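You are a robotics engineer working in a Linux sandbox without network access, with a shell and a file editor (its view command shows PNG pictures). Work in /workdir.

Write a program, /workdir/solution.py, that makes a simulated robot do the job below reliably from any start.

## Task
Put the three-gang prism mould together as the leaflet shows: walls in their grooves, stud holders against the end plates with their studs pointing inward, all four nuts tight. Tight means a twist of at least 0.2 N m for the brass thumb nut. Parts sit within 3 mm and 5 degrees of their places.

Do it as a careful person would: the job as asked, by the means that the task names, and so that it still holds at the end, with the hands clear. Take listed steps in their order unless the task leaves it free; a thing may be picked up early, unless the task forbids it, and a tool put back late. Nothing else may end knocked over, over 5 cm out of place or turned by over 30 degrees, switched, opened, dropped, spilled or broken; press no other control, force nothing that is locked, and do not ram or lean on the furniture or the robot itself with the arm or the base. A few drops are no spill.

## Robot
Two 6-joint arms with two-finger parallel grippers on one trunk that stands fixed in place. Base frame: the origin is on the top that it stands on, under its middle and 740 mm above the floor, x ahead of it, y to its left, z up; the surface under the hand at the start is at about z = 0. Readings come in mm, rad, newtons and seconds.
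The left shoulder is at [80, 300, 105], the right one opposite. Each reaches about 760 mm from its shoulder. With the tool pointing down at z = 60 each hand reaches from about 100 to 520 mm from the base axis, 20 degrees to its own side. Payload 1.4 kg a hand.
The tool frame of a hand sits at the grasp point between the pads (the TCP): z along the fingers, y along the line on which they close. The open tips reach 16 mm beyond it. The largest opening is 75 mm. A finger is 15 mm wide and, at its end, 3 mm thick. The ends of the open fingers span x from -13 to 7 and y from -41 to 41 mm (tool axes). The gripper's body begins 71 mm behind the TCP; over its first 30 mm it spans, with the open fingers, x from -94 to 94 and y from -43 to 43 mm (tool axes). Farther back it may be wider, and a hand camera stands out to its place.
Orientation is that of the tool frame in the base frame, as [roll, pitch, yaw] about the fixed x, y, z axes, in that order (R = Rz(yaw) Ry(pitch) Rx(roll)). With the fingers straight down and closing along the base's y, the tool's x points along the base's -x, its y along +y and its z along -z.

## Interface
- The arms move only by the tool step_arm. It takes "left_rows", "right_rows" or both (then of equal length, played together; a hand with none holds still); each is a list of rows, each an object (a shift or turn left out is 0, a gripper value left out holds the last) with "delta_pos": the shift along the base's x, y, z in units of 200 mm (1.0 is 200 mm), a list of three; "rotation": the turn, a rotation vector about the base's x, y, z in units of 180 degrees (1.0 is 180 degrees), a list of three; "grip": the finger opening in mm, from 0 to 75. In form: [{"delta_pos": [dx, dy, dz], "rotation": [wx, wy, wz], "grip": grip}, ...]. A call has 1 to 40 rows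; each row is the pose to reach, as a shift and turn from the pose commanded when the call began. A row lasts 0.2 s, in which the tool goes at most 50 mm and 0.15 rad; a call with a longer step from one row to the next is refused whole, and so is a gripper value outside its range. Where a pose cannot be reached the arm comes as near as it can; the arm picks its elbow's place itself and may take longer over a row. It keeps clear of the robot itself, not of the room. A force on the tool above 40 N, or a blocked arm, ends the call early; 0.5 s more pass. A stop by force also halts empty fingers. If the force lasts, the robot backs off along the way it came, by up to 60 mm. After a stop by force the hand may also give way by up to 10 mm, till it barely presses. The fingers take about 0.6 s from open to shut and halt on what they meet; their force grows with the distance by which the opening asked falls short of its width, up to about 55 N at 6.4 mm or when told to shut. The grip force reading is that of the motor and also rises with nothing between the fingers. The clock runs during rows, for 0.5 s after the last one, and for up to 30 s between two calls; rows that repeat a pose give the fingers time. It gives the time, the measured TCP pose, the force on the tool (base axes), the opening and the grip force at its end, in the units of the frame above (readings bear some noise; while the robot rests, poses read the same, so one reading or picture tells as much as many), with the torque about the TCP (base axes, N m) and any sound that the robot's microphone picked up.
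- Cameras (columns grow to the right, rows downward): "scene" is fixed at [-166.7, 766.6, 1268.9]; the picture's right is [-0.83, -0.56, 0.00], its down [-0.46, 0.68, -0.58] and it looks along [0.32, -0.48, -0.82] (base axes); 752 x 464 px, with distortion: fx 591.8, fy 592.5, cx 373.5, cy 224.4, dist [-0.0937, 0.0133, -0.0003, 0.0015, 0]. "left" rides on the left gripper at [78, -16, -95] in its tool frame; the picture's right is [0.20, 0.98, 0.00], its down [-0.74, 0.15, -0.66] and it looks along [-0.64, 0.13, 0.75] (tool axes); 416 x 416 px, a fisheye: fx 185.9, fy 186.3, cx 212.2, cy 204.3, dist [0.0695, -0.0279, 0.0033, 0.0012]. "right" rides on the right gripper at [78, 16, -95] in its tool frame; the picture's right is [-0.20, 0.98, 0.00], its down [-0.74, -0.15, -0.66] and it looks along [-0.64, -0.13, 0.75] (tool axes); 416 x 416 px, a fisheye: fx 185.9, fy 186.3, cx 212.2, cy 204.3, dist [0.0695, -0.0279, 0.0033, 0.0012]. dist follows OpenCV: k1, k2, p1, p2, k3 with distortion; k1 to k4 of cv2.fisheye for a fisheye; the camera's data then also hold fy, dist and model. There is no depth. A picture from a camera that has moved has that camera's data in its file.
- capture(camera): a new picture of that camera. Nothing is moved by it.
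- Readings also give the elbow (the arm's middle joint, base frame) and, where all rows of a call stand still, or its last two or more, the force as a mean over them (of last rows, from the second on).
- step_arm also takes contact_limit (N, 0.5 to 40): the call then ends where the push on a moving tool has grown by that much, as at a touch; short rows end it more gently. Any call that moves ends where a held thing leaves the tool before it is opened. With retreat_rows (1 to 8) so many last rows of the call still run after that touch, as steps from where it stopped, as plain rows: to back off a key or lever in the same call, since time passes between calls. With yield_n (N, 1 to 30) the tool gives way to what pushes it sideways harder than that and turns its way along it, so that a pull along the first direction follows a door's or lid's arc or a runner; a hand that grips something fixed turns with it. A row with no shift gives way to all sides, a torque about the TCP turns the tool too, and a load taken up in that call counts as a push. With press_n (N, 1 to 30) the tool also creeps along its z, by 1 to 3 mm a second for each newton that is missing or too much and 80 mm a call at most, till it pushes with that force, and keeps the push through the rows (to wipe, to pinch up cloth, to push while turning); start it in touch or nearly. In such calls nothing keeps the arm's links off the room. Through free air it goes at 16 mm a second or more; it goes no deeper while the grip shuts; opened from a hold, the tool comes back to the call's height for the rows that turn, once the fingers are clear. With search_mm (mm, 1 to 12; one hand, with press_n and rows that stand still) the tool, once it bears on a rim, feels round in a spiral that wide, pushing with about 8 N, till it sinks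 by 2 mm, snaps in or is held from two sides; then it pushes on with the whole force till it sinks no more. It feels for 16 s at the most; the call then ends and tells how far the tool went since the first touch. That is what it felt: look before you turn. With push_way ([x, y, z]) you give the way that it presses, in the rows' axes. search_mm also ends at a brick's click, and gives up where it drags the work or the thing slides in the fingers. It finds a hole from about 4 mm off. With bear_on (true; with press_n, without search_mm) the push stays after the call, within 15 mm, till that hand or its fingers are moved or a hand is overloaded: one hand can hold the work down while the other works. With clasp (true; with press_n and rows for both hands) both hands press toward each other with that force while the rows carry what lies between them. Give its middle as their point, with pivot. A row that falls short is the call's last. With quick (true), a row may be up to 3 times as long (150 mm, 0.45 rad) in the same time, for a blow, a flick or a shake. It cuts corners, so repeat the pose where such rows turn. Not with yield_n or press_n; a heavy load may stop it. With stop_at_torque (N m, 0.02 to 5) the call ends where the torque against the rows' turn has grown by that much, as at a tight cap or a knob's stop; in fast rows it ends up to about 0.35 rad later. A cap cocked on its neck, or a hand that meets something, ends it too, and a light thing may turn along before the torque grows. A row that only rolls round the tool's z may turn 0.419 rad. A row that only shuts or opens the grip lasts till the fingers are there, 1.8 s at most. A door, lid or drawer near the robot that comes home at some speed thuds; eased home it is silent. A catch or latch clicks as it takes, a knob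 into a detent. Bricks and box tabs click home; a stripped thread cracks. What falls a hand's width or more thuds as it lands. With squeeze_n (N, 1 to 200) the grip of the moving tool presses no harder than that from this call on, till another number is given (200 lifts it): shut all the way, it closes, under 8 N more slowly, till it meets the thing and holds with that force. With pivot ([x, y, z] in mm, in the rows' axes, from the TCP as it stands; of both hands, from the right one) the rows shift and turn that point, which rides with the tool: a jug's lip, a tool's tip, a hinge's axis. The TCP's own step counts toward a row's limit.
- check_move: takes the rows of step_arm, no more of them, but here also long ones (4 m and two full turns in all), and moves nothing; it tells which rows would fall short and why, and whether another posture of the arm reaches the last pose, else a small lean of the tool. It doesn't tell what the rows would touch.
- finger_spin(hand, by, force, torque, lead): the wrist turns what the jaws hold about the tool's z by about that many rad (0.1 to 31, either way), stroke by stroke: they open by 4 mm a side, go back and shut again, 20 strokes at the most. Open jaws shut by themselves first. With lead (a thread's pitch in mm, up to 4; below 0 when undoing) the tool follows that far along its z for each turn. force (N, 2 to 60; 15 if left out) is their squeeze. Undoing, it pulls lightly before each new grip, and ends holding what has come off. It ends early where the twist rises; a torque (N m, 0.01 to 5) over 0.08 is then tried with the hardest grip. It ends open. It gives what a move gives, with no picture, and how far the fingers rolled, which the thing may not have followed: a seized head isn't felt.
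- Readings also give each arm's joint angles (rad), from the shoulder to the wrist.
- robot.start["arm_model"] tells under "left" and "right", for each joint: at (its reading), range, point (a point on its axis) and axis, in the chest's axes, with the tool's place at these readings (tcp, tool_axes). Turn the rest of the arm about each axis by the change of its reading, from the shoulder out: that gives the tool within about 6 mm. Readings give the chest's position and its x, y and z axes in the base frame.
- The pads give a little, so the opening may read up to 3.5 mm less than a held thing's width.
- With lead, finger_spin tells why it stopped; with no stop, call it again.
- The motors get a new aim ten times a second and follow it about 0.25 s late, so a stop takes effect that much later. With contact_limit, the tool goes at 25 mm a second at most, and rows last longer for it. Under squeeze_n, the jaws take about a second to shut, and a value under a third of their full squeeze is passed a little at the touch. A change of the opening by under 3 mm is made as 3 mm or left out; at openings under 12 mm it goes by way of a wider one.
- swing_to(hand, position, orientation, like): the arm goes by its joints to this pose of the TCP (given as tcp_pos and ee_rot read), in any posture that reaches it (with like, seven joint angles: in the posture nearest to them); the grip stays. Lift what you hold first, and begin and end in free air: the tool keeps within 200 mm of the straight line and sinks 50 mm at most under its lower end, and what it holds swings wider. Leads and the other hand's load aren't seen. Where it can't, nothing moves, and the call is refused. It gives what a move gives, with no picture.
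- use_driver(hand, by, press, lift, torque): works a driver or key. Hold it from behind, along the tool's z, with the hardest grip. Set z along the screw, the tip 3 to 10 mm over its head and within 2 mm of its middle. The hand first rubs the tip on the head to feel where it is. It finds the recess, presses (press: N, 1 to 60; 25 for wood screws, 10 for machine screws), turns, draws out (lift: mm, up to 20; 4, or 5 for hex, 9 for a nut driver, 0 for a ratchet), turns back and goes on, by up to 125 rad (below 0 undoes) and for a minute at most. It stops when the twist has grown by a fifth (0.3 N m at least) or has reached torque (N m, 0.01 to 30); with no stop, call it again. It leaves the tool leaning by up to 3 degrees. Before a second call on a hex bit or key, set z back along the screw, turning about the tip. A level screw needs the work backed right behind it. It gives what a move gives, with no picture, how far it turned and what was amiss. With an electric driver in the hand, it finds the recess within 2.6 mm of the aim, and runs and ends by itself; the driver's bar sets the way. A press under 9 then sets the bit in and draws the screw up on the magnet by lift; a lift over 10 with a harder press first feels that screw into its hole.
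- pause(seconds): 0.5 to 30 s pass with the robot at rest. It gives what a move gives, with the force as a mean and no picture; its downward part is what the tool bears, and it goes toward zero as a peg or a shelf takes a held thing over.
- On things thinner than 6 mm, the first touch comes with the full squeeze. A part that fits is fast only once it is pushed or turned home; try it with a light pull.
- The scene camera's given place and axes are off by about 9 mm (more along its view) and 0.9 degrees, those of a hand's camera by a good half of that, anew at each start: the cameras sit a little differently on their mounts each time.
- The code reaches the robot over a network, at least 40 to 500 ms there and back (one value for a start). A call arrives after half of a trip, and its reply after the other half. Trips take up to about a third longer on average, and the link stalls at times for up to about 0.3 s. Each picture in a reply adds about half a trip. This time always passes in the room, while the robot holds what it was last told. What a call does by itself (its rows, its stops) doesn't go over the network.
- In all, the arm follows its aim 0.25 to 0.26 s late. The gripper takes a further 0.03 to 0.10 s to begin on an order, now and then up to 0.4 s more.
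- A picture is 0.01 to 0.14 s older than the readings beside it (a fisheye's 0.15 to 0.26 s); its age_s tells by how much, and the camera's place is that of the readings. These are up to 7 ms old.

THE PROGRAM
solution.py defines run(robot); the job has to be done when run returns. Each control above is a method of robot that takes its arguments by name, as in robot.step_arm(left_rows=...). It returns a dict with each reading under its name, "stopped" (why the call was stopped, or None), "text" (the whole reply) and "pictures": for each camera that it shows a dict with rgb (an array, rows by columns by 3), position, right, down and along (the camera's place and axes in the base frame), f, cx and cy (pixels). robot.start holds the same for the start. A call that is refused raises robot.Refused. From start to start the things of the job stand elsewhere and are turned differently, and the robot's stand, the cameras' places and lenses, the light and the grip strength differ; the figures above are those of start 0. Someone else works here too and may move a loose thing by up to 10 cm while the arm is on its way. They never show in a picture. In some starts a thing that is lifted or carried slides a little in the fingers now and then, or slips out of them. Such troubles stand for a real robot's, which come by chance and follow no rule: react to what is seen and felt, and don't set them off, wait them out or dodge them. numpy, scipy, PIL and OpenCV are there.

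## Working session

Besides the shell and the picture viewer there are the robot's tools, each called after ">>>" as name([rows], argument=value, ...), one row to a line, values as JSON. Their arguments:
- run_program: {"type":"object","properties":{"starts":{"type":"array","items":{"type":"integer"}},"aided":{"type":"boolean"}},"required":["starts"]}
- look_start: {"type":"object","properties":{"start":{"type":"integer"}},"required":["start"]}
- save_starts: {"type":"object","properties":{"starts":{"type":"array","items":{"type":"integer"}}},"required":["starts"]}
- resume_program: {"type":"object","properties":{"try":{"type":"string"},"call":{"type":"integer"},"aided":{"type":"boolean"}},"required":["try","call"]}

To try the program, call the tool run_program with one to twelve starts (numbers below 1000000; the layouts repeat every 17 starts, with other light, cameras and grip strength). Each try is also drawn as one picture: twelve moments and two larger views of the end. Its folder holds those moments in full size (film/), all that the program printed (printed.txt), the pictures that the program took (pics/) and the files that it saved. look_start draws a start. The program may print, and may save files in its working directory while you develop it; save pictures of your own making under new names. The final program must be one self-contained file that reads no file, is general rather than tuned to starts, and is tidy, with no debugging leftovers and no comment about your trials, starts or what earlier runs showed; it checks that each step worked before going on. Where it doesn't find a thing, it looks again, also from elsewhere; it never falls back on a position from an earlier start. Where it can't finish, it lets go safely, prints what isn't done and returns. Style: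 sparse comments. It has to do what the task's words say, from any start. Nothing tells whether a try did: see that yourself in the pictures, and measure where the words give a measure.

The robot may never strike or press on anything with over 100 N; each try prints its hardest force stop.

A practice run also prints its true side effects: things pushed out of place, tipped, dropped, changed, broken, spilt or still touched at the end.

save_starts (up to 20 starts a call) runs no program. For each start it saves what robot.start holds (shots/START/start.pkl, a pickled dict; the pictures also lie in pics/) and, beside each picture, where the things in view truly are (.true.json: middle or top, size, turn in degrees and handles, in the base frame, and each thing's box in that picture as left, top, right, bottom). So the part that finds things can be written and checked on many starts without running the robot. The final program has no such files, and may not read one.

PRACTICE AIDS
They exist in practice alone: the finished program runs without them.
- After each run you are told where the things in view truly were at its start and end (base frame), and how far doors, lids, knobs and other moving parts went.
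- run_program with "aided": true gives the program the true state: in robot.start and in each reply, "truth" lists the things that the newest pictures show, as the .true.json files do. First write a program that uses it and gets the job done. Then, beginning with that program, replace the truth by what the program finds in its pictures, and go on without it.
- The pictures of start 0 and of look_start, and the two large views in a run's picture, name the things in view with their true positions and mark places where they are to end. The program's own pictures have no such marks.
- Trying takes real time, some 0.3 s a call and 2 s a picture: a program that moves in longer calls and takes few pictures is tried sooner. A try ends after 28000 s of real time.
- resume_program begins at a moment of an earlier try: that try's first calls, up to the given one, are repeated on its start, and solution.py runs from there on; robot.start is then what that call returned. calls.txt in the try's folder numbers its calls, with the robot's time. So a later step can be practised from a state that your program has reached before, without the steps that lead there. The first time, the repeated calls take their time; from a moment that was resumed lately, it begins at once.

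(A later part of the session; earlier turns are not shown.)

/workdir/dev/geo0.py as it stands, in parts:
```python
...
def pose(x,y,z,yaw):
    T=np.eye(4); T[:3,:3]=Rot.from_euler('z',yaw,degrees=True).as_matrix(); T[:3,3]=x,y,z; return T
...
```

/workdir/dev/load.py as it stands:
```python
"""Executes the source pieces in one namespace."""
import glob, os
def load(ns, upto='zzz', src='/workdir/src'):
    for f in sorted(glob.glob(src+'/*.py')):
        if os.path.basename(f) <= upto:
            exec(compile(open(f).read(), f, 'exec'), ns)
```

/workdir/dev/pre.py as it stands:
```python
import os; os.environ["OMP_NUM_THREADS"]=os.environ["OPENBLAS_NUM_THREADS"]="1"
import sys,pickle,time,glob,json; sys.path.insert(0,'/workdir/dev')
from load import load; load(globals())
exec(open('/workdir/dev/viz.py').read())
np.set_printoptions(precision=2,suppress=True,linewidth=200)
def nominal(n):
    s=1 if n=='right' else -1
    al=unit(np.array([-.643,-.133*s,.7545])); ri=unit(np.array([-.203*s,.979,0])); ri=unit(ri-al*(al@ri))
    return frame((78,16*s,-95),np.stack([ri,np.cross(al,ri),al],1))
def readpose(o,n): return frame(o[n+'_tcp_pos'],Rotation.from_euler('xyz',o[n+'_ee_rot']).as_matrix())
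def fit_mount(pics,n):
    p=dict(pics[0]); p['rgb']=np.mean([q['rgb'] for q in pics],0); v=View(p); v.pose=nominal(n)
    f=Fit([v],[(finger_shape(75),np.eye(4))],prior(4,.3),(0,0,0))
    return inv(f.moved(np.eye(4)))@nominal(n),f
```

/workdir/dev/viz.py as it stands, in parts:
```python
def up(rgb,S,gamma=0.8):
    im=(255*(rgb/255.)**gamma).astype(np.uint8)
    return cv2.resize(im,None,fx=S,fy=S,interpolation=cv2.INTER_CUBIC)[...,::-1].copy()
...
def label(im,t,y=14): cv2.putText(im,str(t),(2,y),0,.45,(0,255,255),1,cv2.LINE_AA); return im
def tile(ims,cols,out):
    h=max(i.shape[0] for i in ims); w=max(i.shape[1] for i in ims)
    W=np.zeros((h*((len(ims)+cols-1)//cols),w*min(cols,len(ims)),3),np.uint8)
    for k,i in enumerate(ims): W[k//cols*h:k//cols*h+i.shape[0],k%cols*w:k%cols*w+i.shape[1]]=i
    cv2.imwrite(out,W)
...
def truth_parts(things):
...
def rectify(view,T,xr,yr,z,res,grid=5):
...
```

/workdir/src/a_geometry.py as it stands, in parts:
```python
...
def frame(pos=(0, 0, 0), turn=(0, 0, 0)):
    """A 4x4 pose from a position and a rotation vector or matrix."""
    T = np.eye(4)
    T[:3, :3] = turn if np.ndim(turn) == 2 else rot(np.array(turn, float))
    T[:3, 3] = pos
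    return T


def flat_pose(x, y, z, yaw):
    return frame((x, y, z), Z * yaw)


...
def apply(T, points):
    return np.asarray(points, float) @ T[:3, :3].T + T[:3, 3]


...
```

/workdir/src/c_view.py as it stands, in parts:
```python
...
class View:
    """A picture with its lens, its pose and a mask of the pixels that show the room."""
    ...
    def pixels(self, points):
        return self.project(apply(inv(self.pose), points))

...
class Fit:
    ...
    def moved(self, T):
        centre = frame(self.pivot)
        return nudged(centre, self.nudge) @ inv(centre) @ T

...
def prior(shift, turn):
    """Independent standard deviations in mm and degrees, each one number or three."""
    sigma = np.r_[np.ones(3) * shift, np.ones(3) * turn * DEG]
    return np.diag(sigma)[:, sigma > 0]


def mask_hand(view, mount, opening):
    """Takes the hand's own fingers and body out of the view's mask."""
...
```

View /workdir/tmp/a.png

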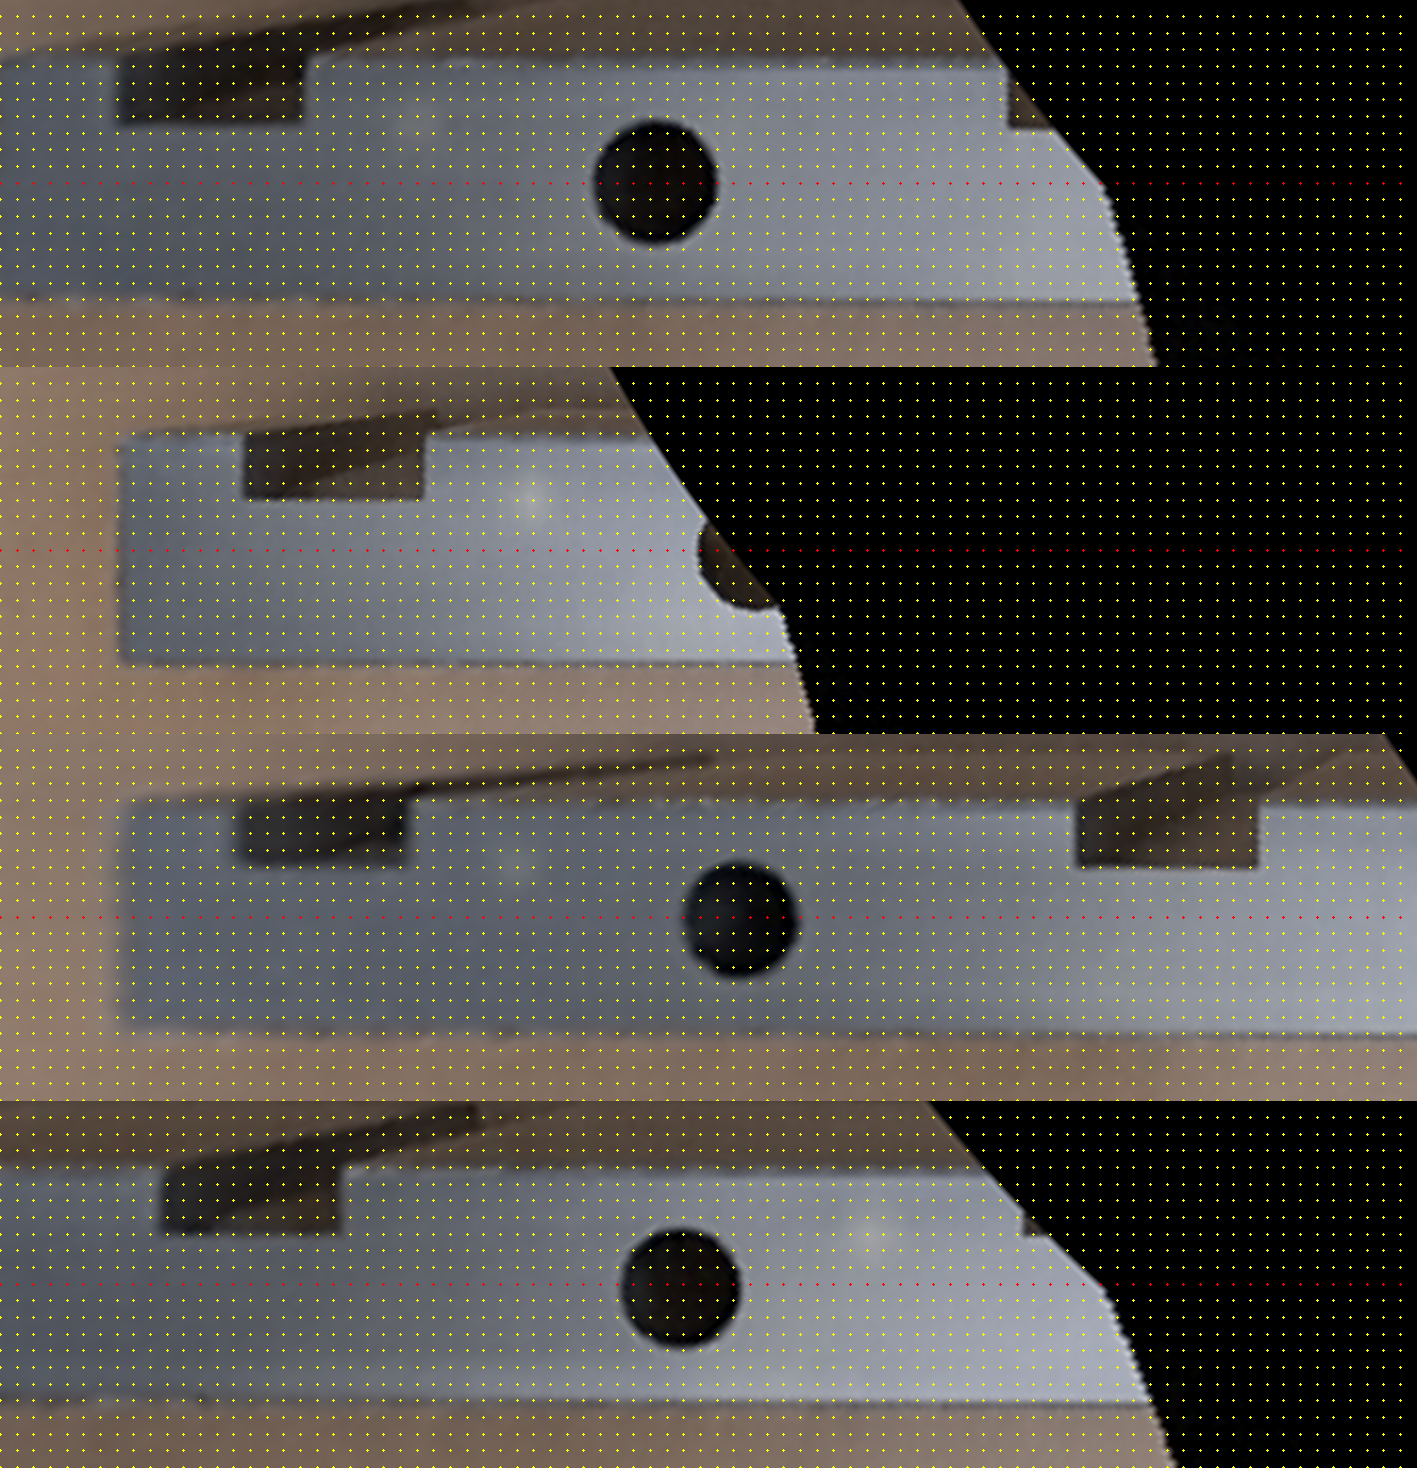

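```bash
cd /workdir; cat > tmp/leaf.py <<'E'
exec(open('/workdir/dev/pre.py').read())
from scipy.optimize import least_squares
ims=[]; V={}
for s in range(17):
    st=pickle.load(open(f'shots/{s}/start.pkl','rb')); tr=json.load(open(glob.glob(f'shots/{s}/pics/*scene*.true.json')[0]))
    things=tr if isinstance(tr,list) else tr.get('things',tr)
    P=truth_parts(things); v=View(st['pictures']['scene'])
    parts=[(SHAPES[k],T) for k,T,t in P if t['tilt']==0]
    f=Fit([v],parts,prior(9,.9),v.pose[:3,3]); v.pose=inv(f.moved(np.eye(4)))@v.pose
    V[s]=(v,P); print(s,f.support,f.nudge[:3],f.nudge[3:]/DEG,v.pose[:3,3])
    B=[T for k,T,t in P if k=='base'][0]
    if B[0,1]<0: B=B@frame(turn=Z*np.pi)
    ims.append(label(rectify(v,np.eye(4),(-200,900),(-750,750),0,3.3,100),s))
pickle.dump(V,open('tmp/scenes.pkl','wb'))
tile(ims,6,'tmp/a.png')
E
python3 tmp/leaf.py
```

```text
0 0.7850134680356252 [ 1.58 -4.69 -8.06] [-0.18  0.17  1.33] [-168.19  771.3  1276.97]
1 0.8815529449425069 [-5.64  1.27 -4.53] [-0.16 -0.72  0.38] [ 314.59  481.28 1144.86]
2 0.76660751466922 [ -0.84  -0.53 -12.33] [-0.37 -0.62  1.02] [  25.38   45.94 1128.82]
3 0.6911337013701622 [ 0.16 -2.9  -3.93] [-0.69  0.15 -0.76] [-116.41  649.65  807.36]
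4 0.7399167178423868 [-14.41   6.92  13.2 ] [ 0.64  0.64 -0.06] [-375.73  713.65 1124.64]
5 0.8053012082751997 [-2.44 -4.    0.51] [0.66 1.42 0.33] [ -78.12   42.38 1158.8 ]
6 0.7084092641972038 [  7.74  -1.45 -14.41] [ 0.94 -0.17 -0.65] [-258.82  867.79  959.31]
7 0.7090680664033115 [ -4.37  -3.26 -11.17] [-0.11  0.21  0.07] [ -75.67  235.43 1161.29]
8 0.820524424861806 [ 0.84  1.86 -7.62] [-0.32  0.99  0.42] [-233.38 -480.1   915.19]
9 0.8677894863326063 [  4.97  12.22 -24.72] [-0.43  0.11 -0.03] [-215.62 -764.71 1203.42]
10 0.8351866833523105 [-2.72  3.79  2.38] [-0.15  0.74  0.76] [-469.6  1039.38 1414.75]
11 0.8800549532554289 [ -2.12  -5.24 -11.58] [-0.15  0.69  0.06] [ -91.42  174.4  1523.52]
12 0.8862552941885935 [4.2  8.55 2.25] [-0.59 -0.25 -0.61] [-165.12  234.93 1443.58]
13 0.8599535789549745 [5.51 3.43 0.37] [ 0.1   0.44 -0.59] [-171.48  808.42  498.6 ]
14 0.79783208155603 [ 10.51 -12.57 -10.77] [-0.68  0.52  1.12] [-222.27  607.55  759.72]
15 0.7531526934133894 [10.31 -3.17 -6.43] [-0.97 -1.   -1.16] [-355.46  885.45 1008.36]
16 0.8200947916860474 [ 13.84  -2.21 -18.17] [ 0.28  0.07 -0.42] [ -51.98   89.89 1194.34]
```

View /workdir/tmp/a.png

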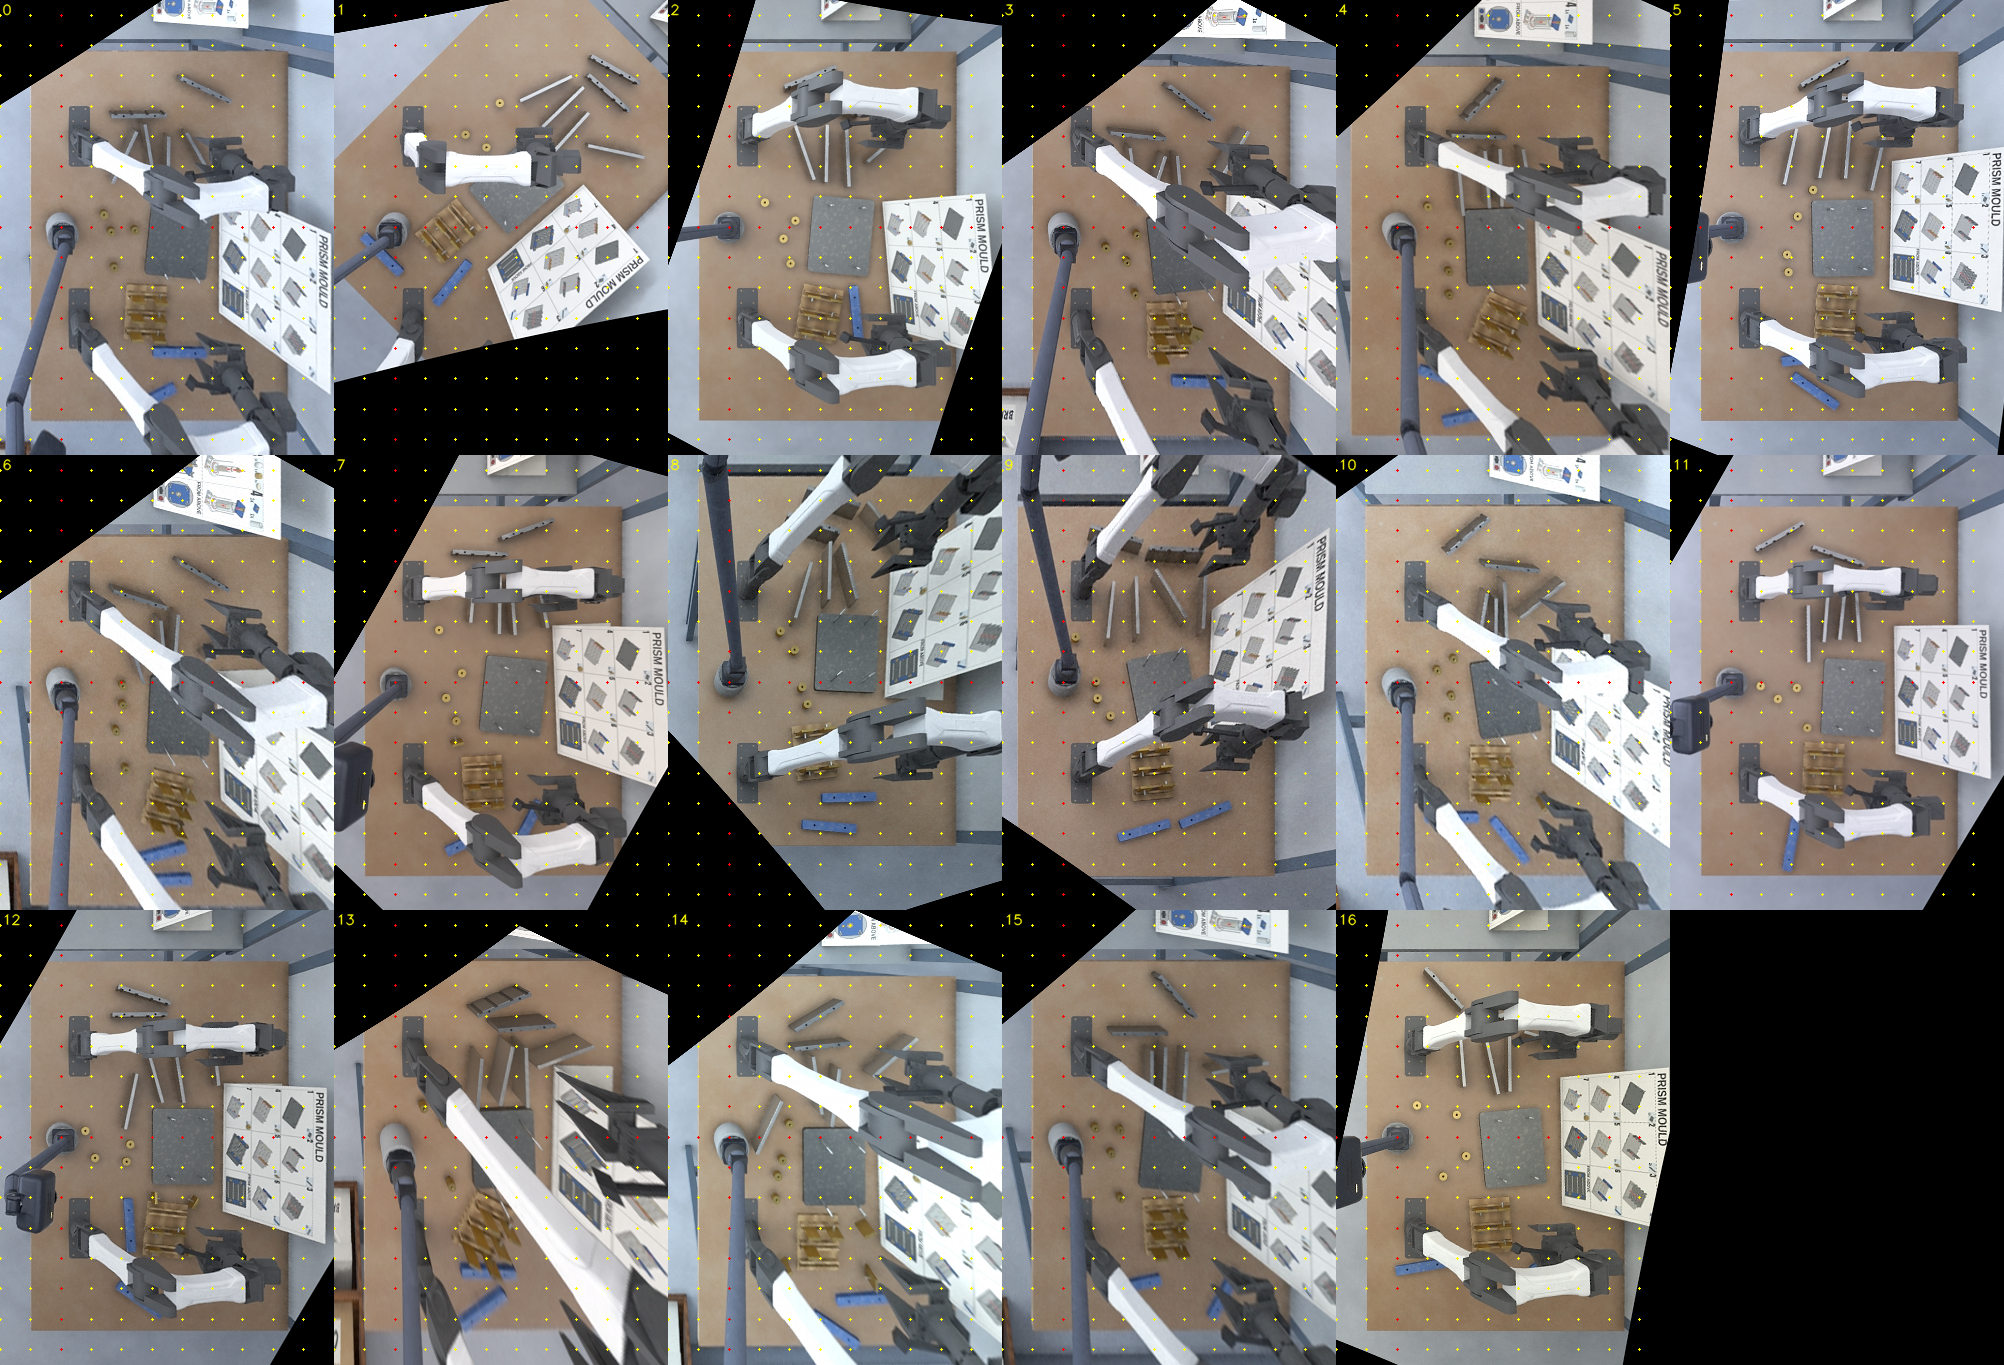

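```bash
cd /workdir; cat > tmp/leaf2.py <<'E'
exec(open('/workdir/dev/pre.py').read())
from scipy.optimize import least_squares
V=pickle.load(open('tmp/scenes.pkl','rb'))
# white region outline -> corners
ims=[]
for s in (5,11,4,8):
    v,P=V[s]; B=[T for k,T,t in P if k=='base'][0]
    if B[0,1]<0: B=B@frame(turn=Z*np.pi)
    c=v.pixels(apply(B,(0,220,100))).astype(int); x0,y0=max(0,c[0]-150),max(0,c[1]-130)
    im=up(v.rgb,3,1)
    for x in range(0,752,20):
        for y in range(0,464,20): cv2.circle(im,(3*x+1,3*y+1),2 if x%100 or y%100 else 4,(0,0,255),-1)
    ims.append(label(im[3*y0:3*y0+780,3*x0:3*x0+900].copy(),(s,x0,y0)))
tile(ims,2,'tmp/a.png')
E
python3 tmp/leaf2.py
```

```text
(no output)
```

View /workdir/tmp/a.png

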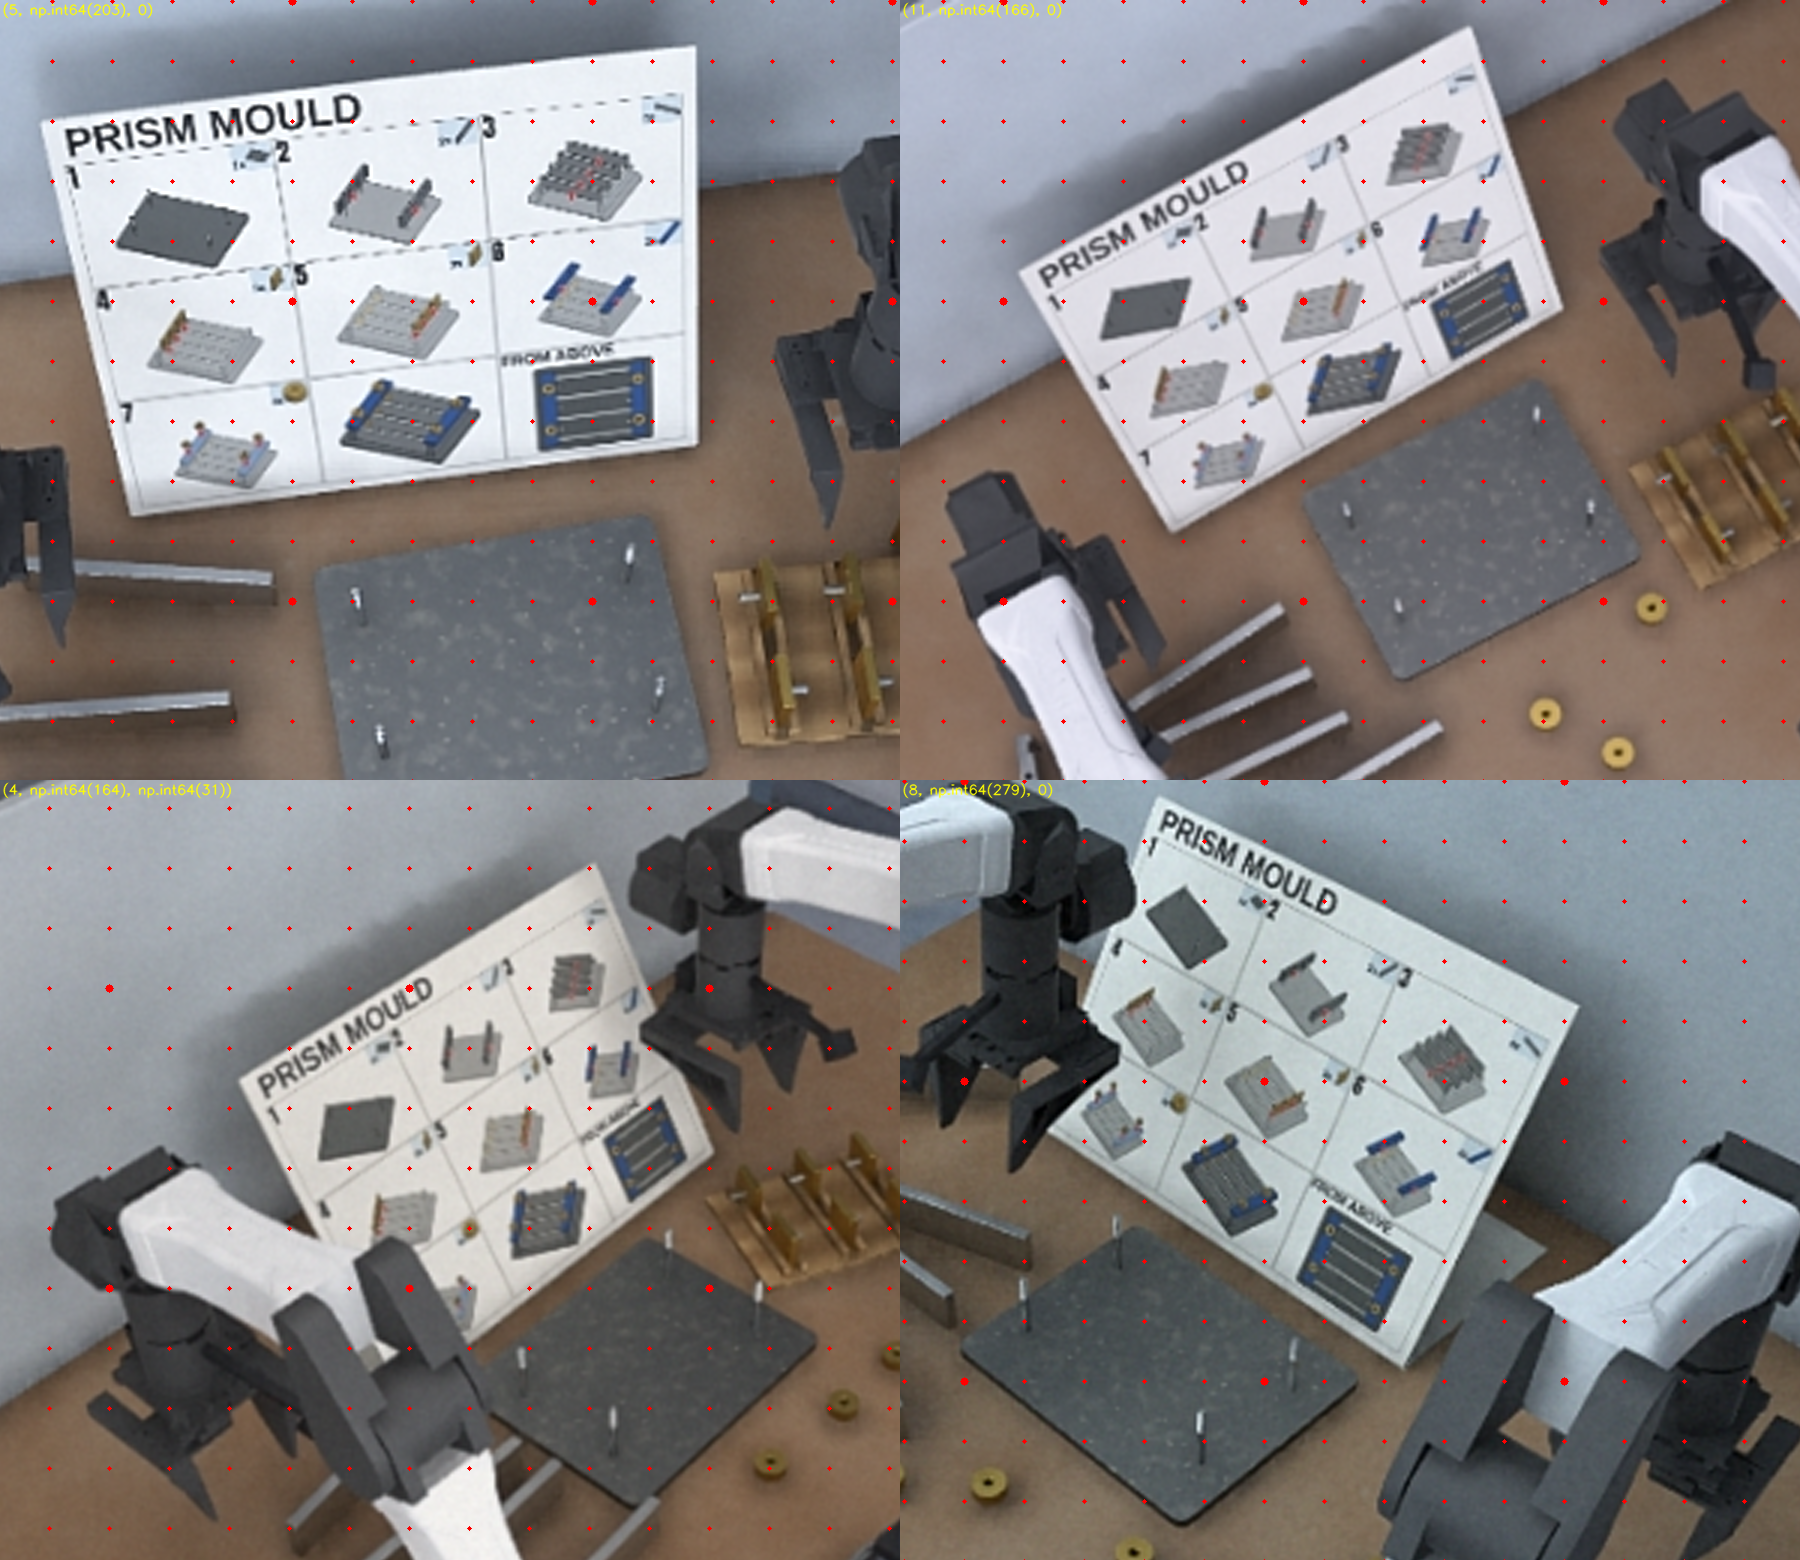

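```bash
cd /workdir; cat > tmp/leaf3.py <<'E'
exec(open('/workdir/dev/pre.py').read())
from scipy.optimize import least_squares
V=pickle.load(open('tmp/scenes.pkl','rb'))
C={5:((203,0),(0,0),[(131,516),(698,444),(696,44),(42,118)]),11:((166,0),(900,0),[(1172,533),(1563,308),(1472,25),(1018,270)]),
4:((164,31),(0,780),[None,(714,1155),(594,862),(238,1077)]),8:((279,0),(900,780),[None,(1404,1366),(1580,1005),(1155,796)])}
def res(p):
    W,H,lean=p[:3]; r=[]
    for k,(s,(o,t,cs)) in enumerate(C.items()):
        T=flat_pose(p[3+3*k],p[4+3*k],2,p[5+3*k]); u=np.array([np.sin(lean),0,np.cos(lean)])*H
        for c,Q in zip(cs,[Y*W/2,-Y*W/2,u-Y*W/2,u+Y*W/2]):
            if c: r+=list(V[s][0].pixels(apply(T,Q))-((np.array(c)-t-1)/3+o))
    return np.array(r)
f=least_squares(res,[400,300,.4]+[500,0,0]*4); print(f.x,f.x[2]/DEG,f.fun.std())
d=pickle.load(open('runs/005_start5/log.pkl','rb'))
caps=[e for e in d['log'] if e['kind']=='cap']
P=truth_parts(d['start']['truth']); get=lambda k:[T for kk,T,t in P if kk==k]
mounts={n:fit_mount([e['pic'] for e in caps if e['cam']==n],n)[0] for n in('left','right')}
def mk(i):
    e=caps[i]; n=e['cam']; v=View(e['pic']); tool=v.pose@inv(nominal(n)); v.pose=tool@mounts[n]; mask_hand(v,mounts[n],75); return v,tool
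H=get('holder')[:5]; Rk=flat_pose(345.5,-280,0,-4*DEG); ims=[]
for i in (16,17,7):
    v,tool=mk(i); f=Fit([v],[(SHAPES['holder'],T) for T in H]+[(SHAPES['base'],get('base')[0])]+[(SHAPES['bar'],T) for T in get('bar')],prior(6,2),tool[:3,3]); v.pose=inv(f.moved(np.eye(4)))@v.pose
    print(f.support,apply(inv(Rk),v.pose[:3,3]))
    for z in (8,20): ims.append(label(rectify(v,Rk,(-100,100),(-110,110),z,.3,10),(i,z)))
tile([ims[k] for k in (0,2,4,1,3,5)],3,'tmp/a.png')
E
python3 tmp/leaf3.py
```

```text
[ 420.68  301.98    0.53  525.98    6.14   -0.02  539.23  -26.09    0.01  458.22 -107.34    0.02  520.89  157.96   -0.03] 30.16900759073856 0.27123046996415595
0.7723905024665576 [-76.88 -57.98 106.71]
0.7660890228554432 [ -64.68 -100.58  107.88]
0.8922091829221491 [-181.82  112.39  238.  ]
```

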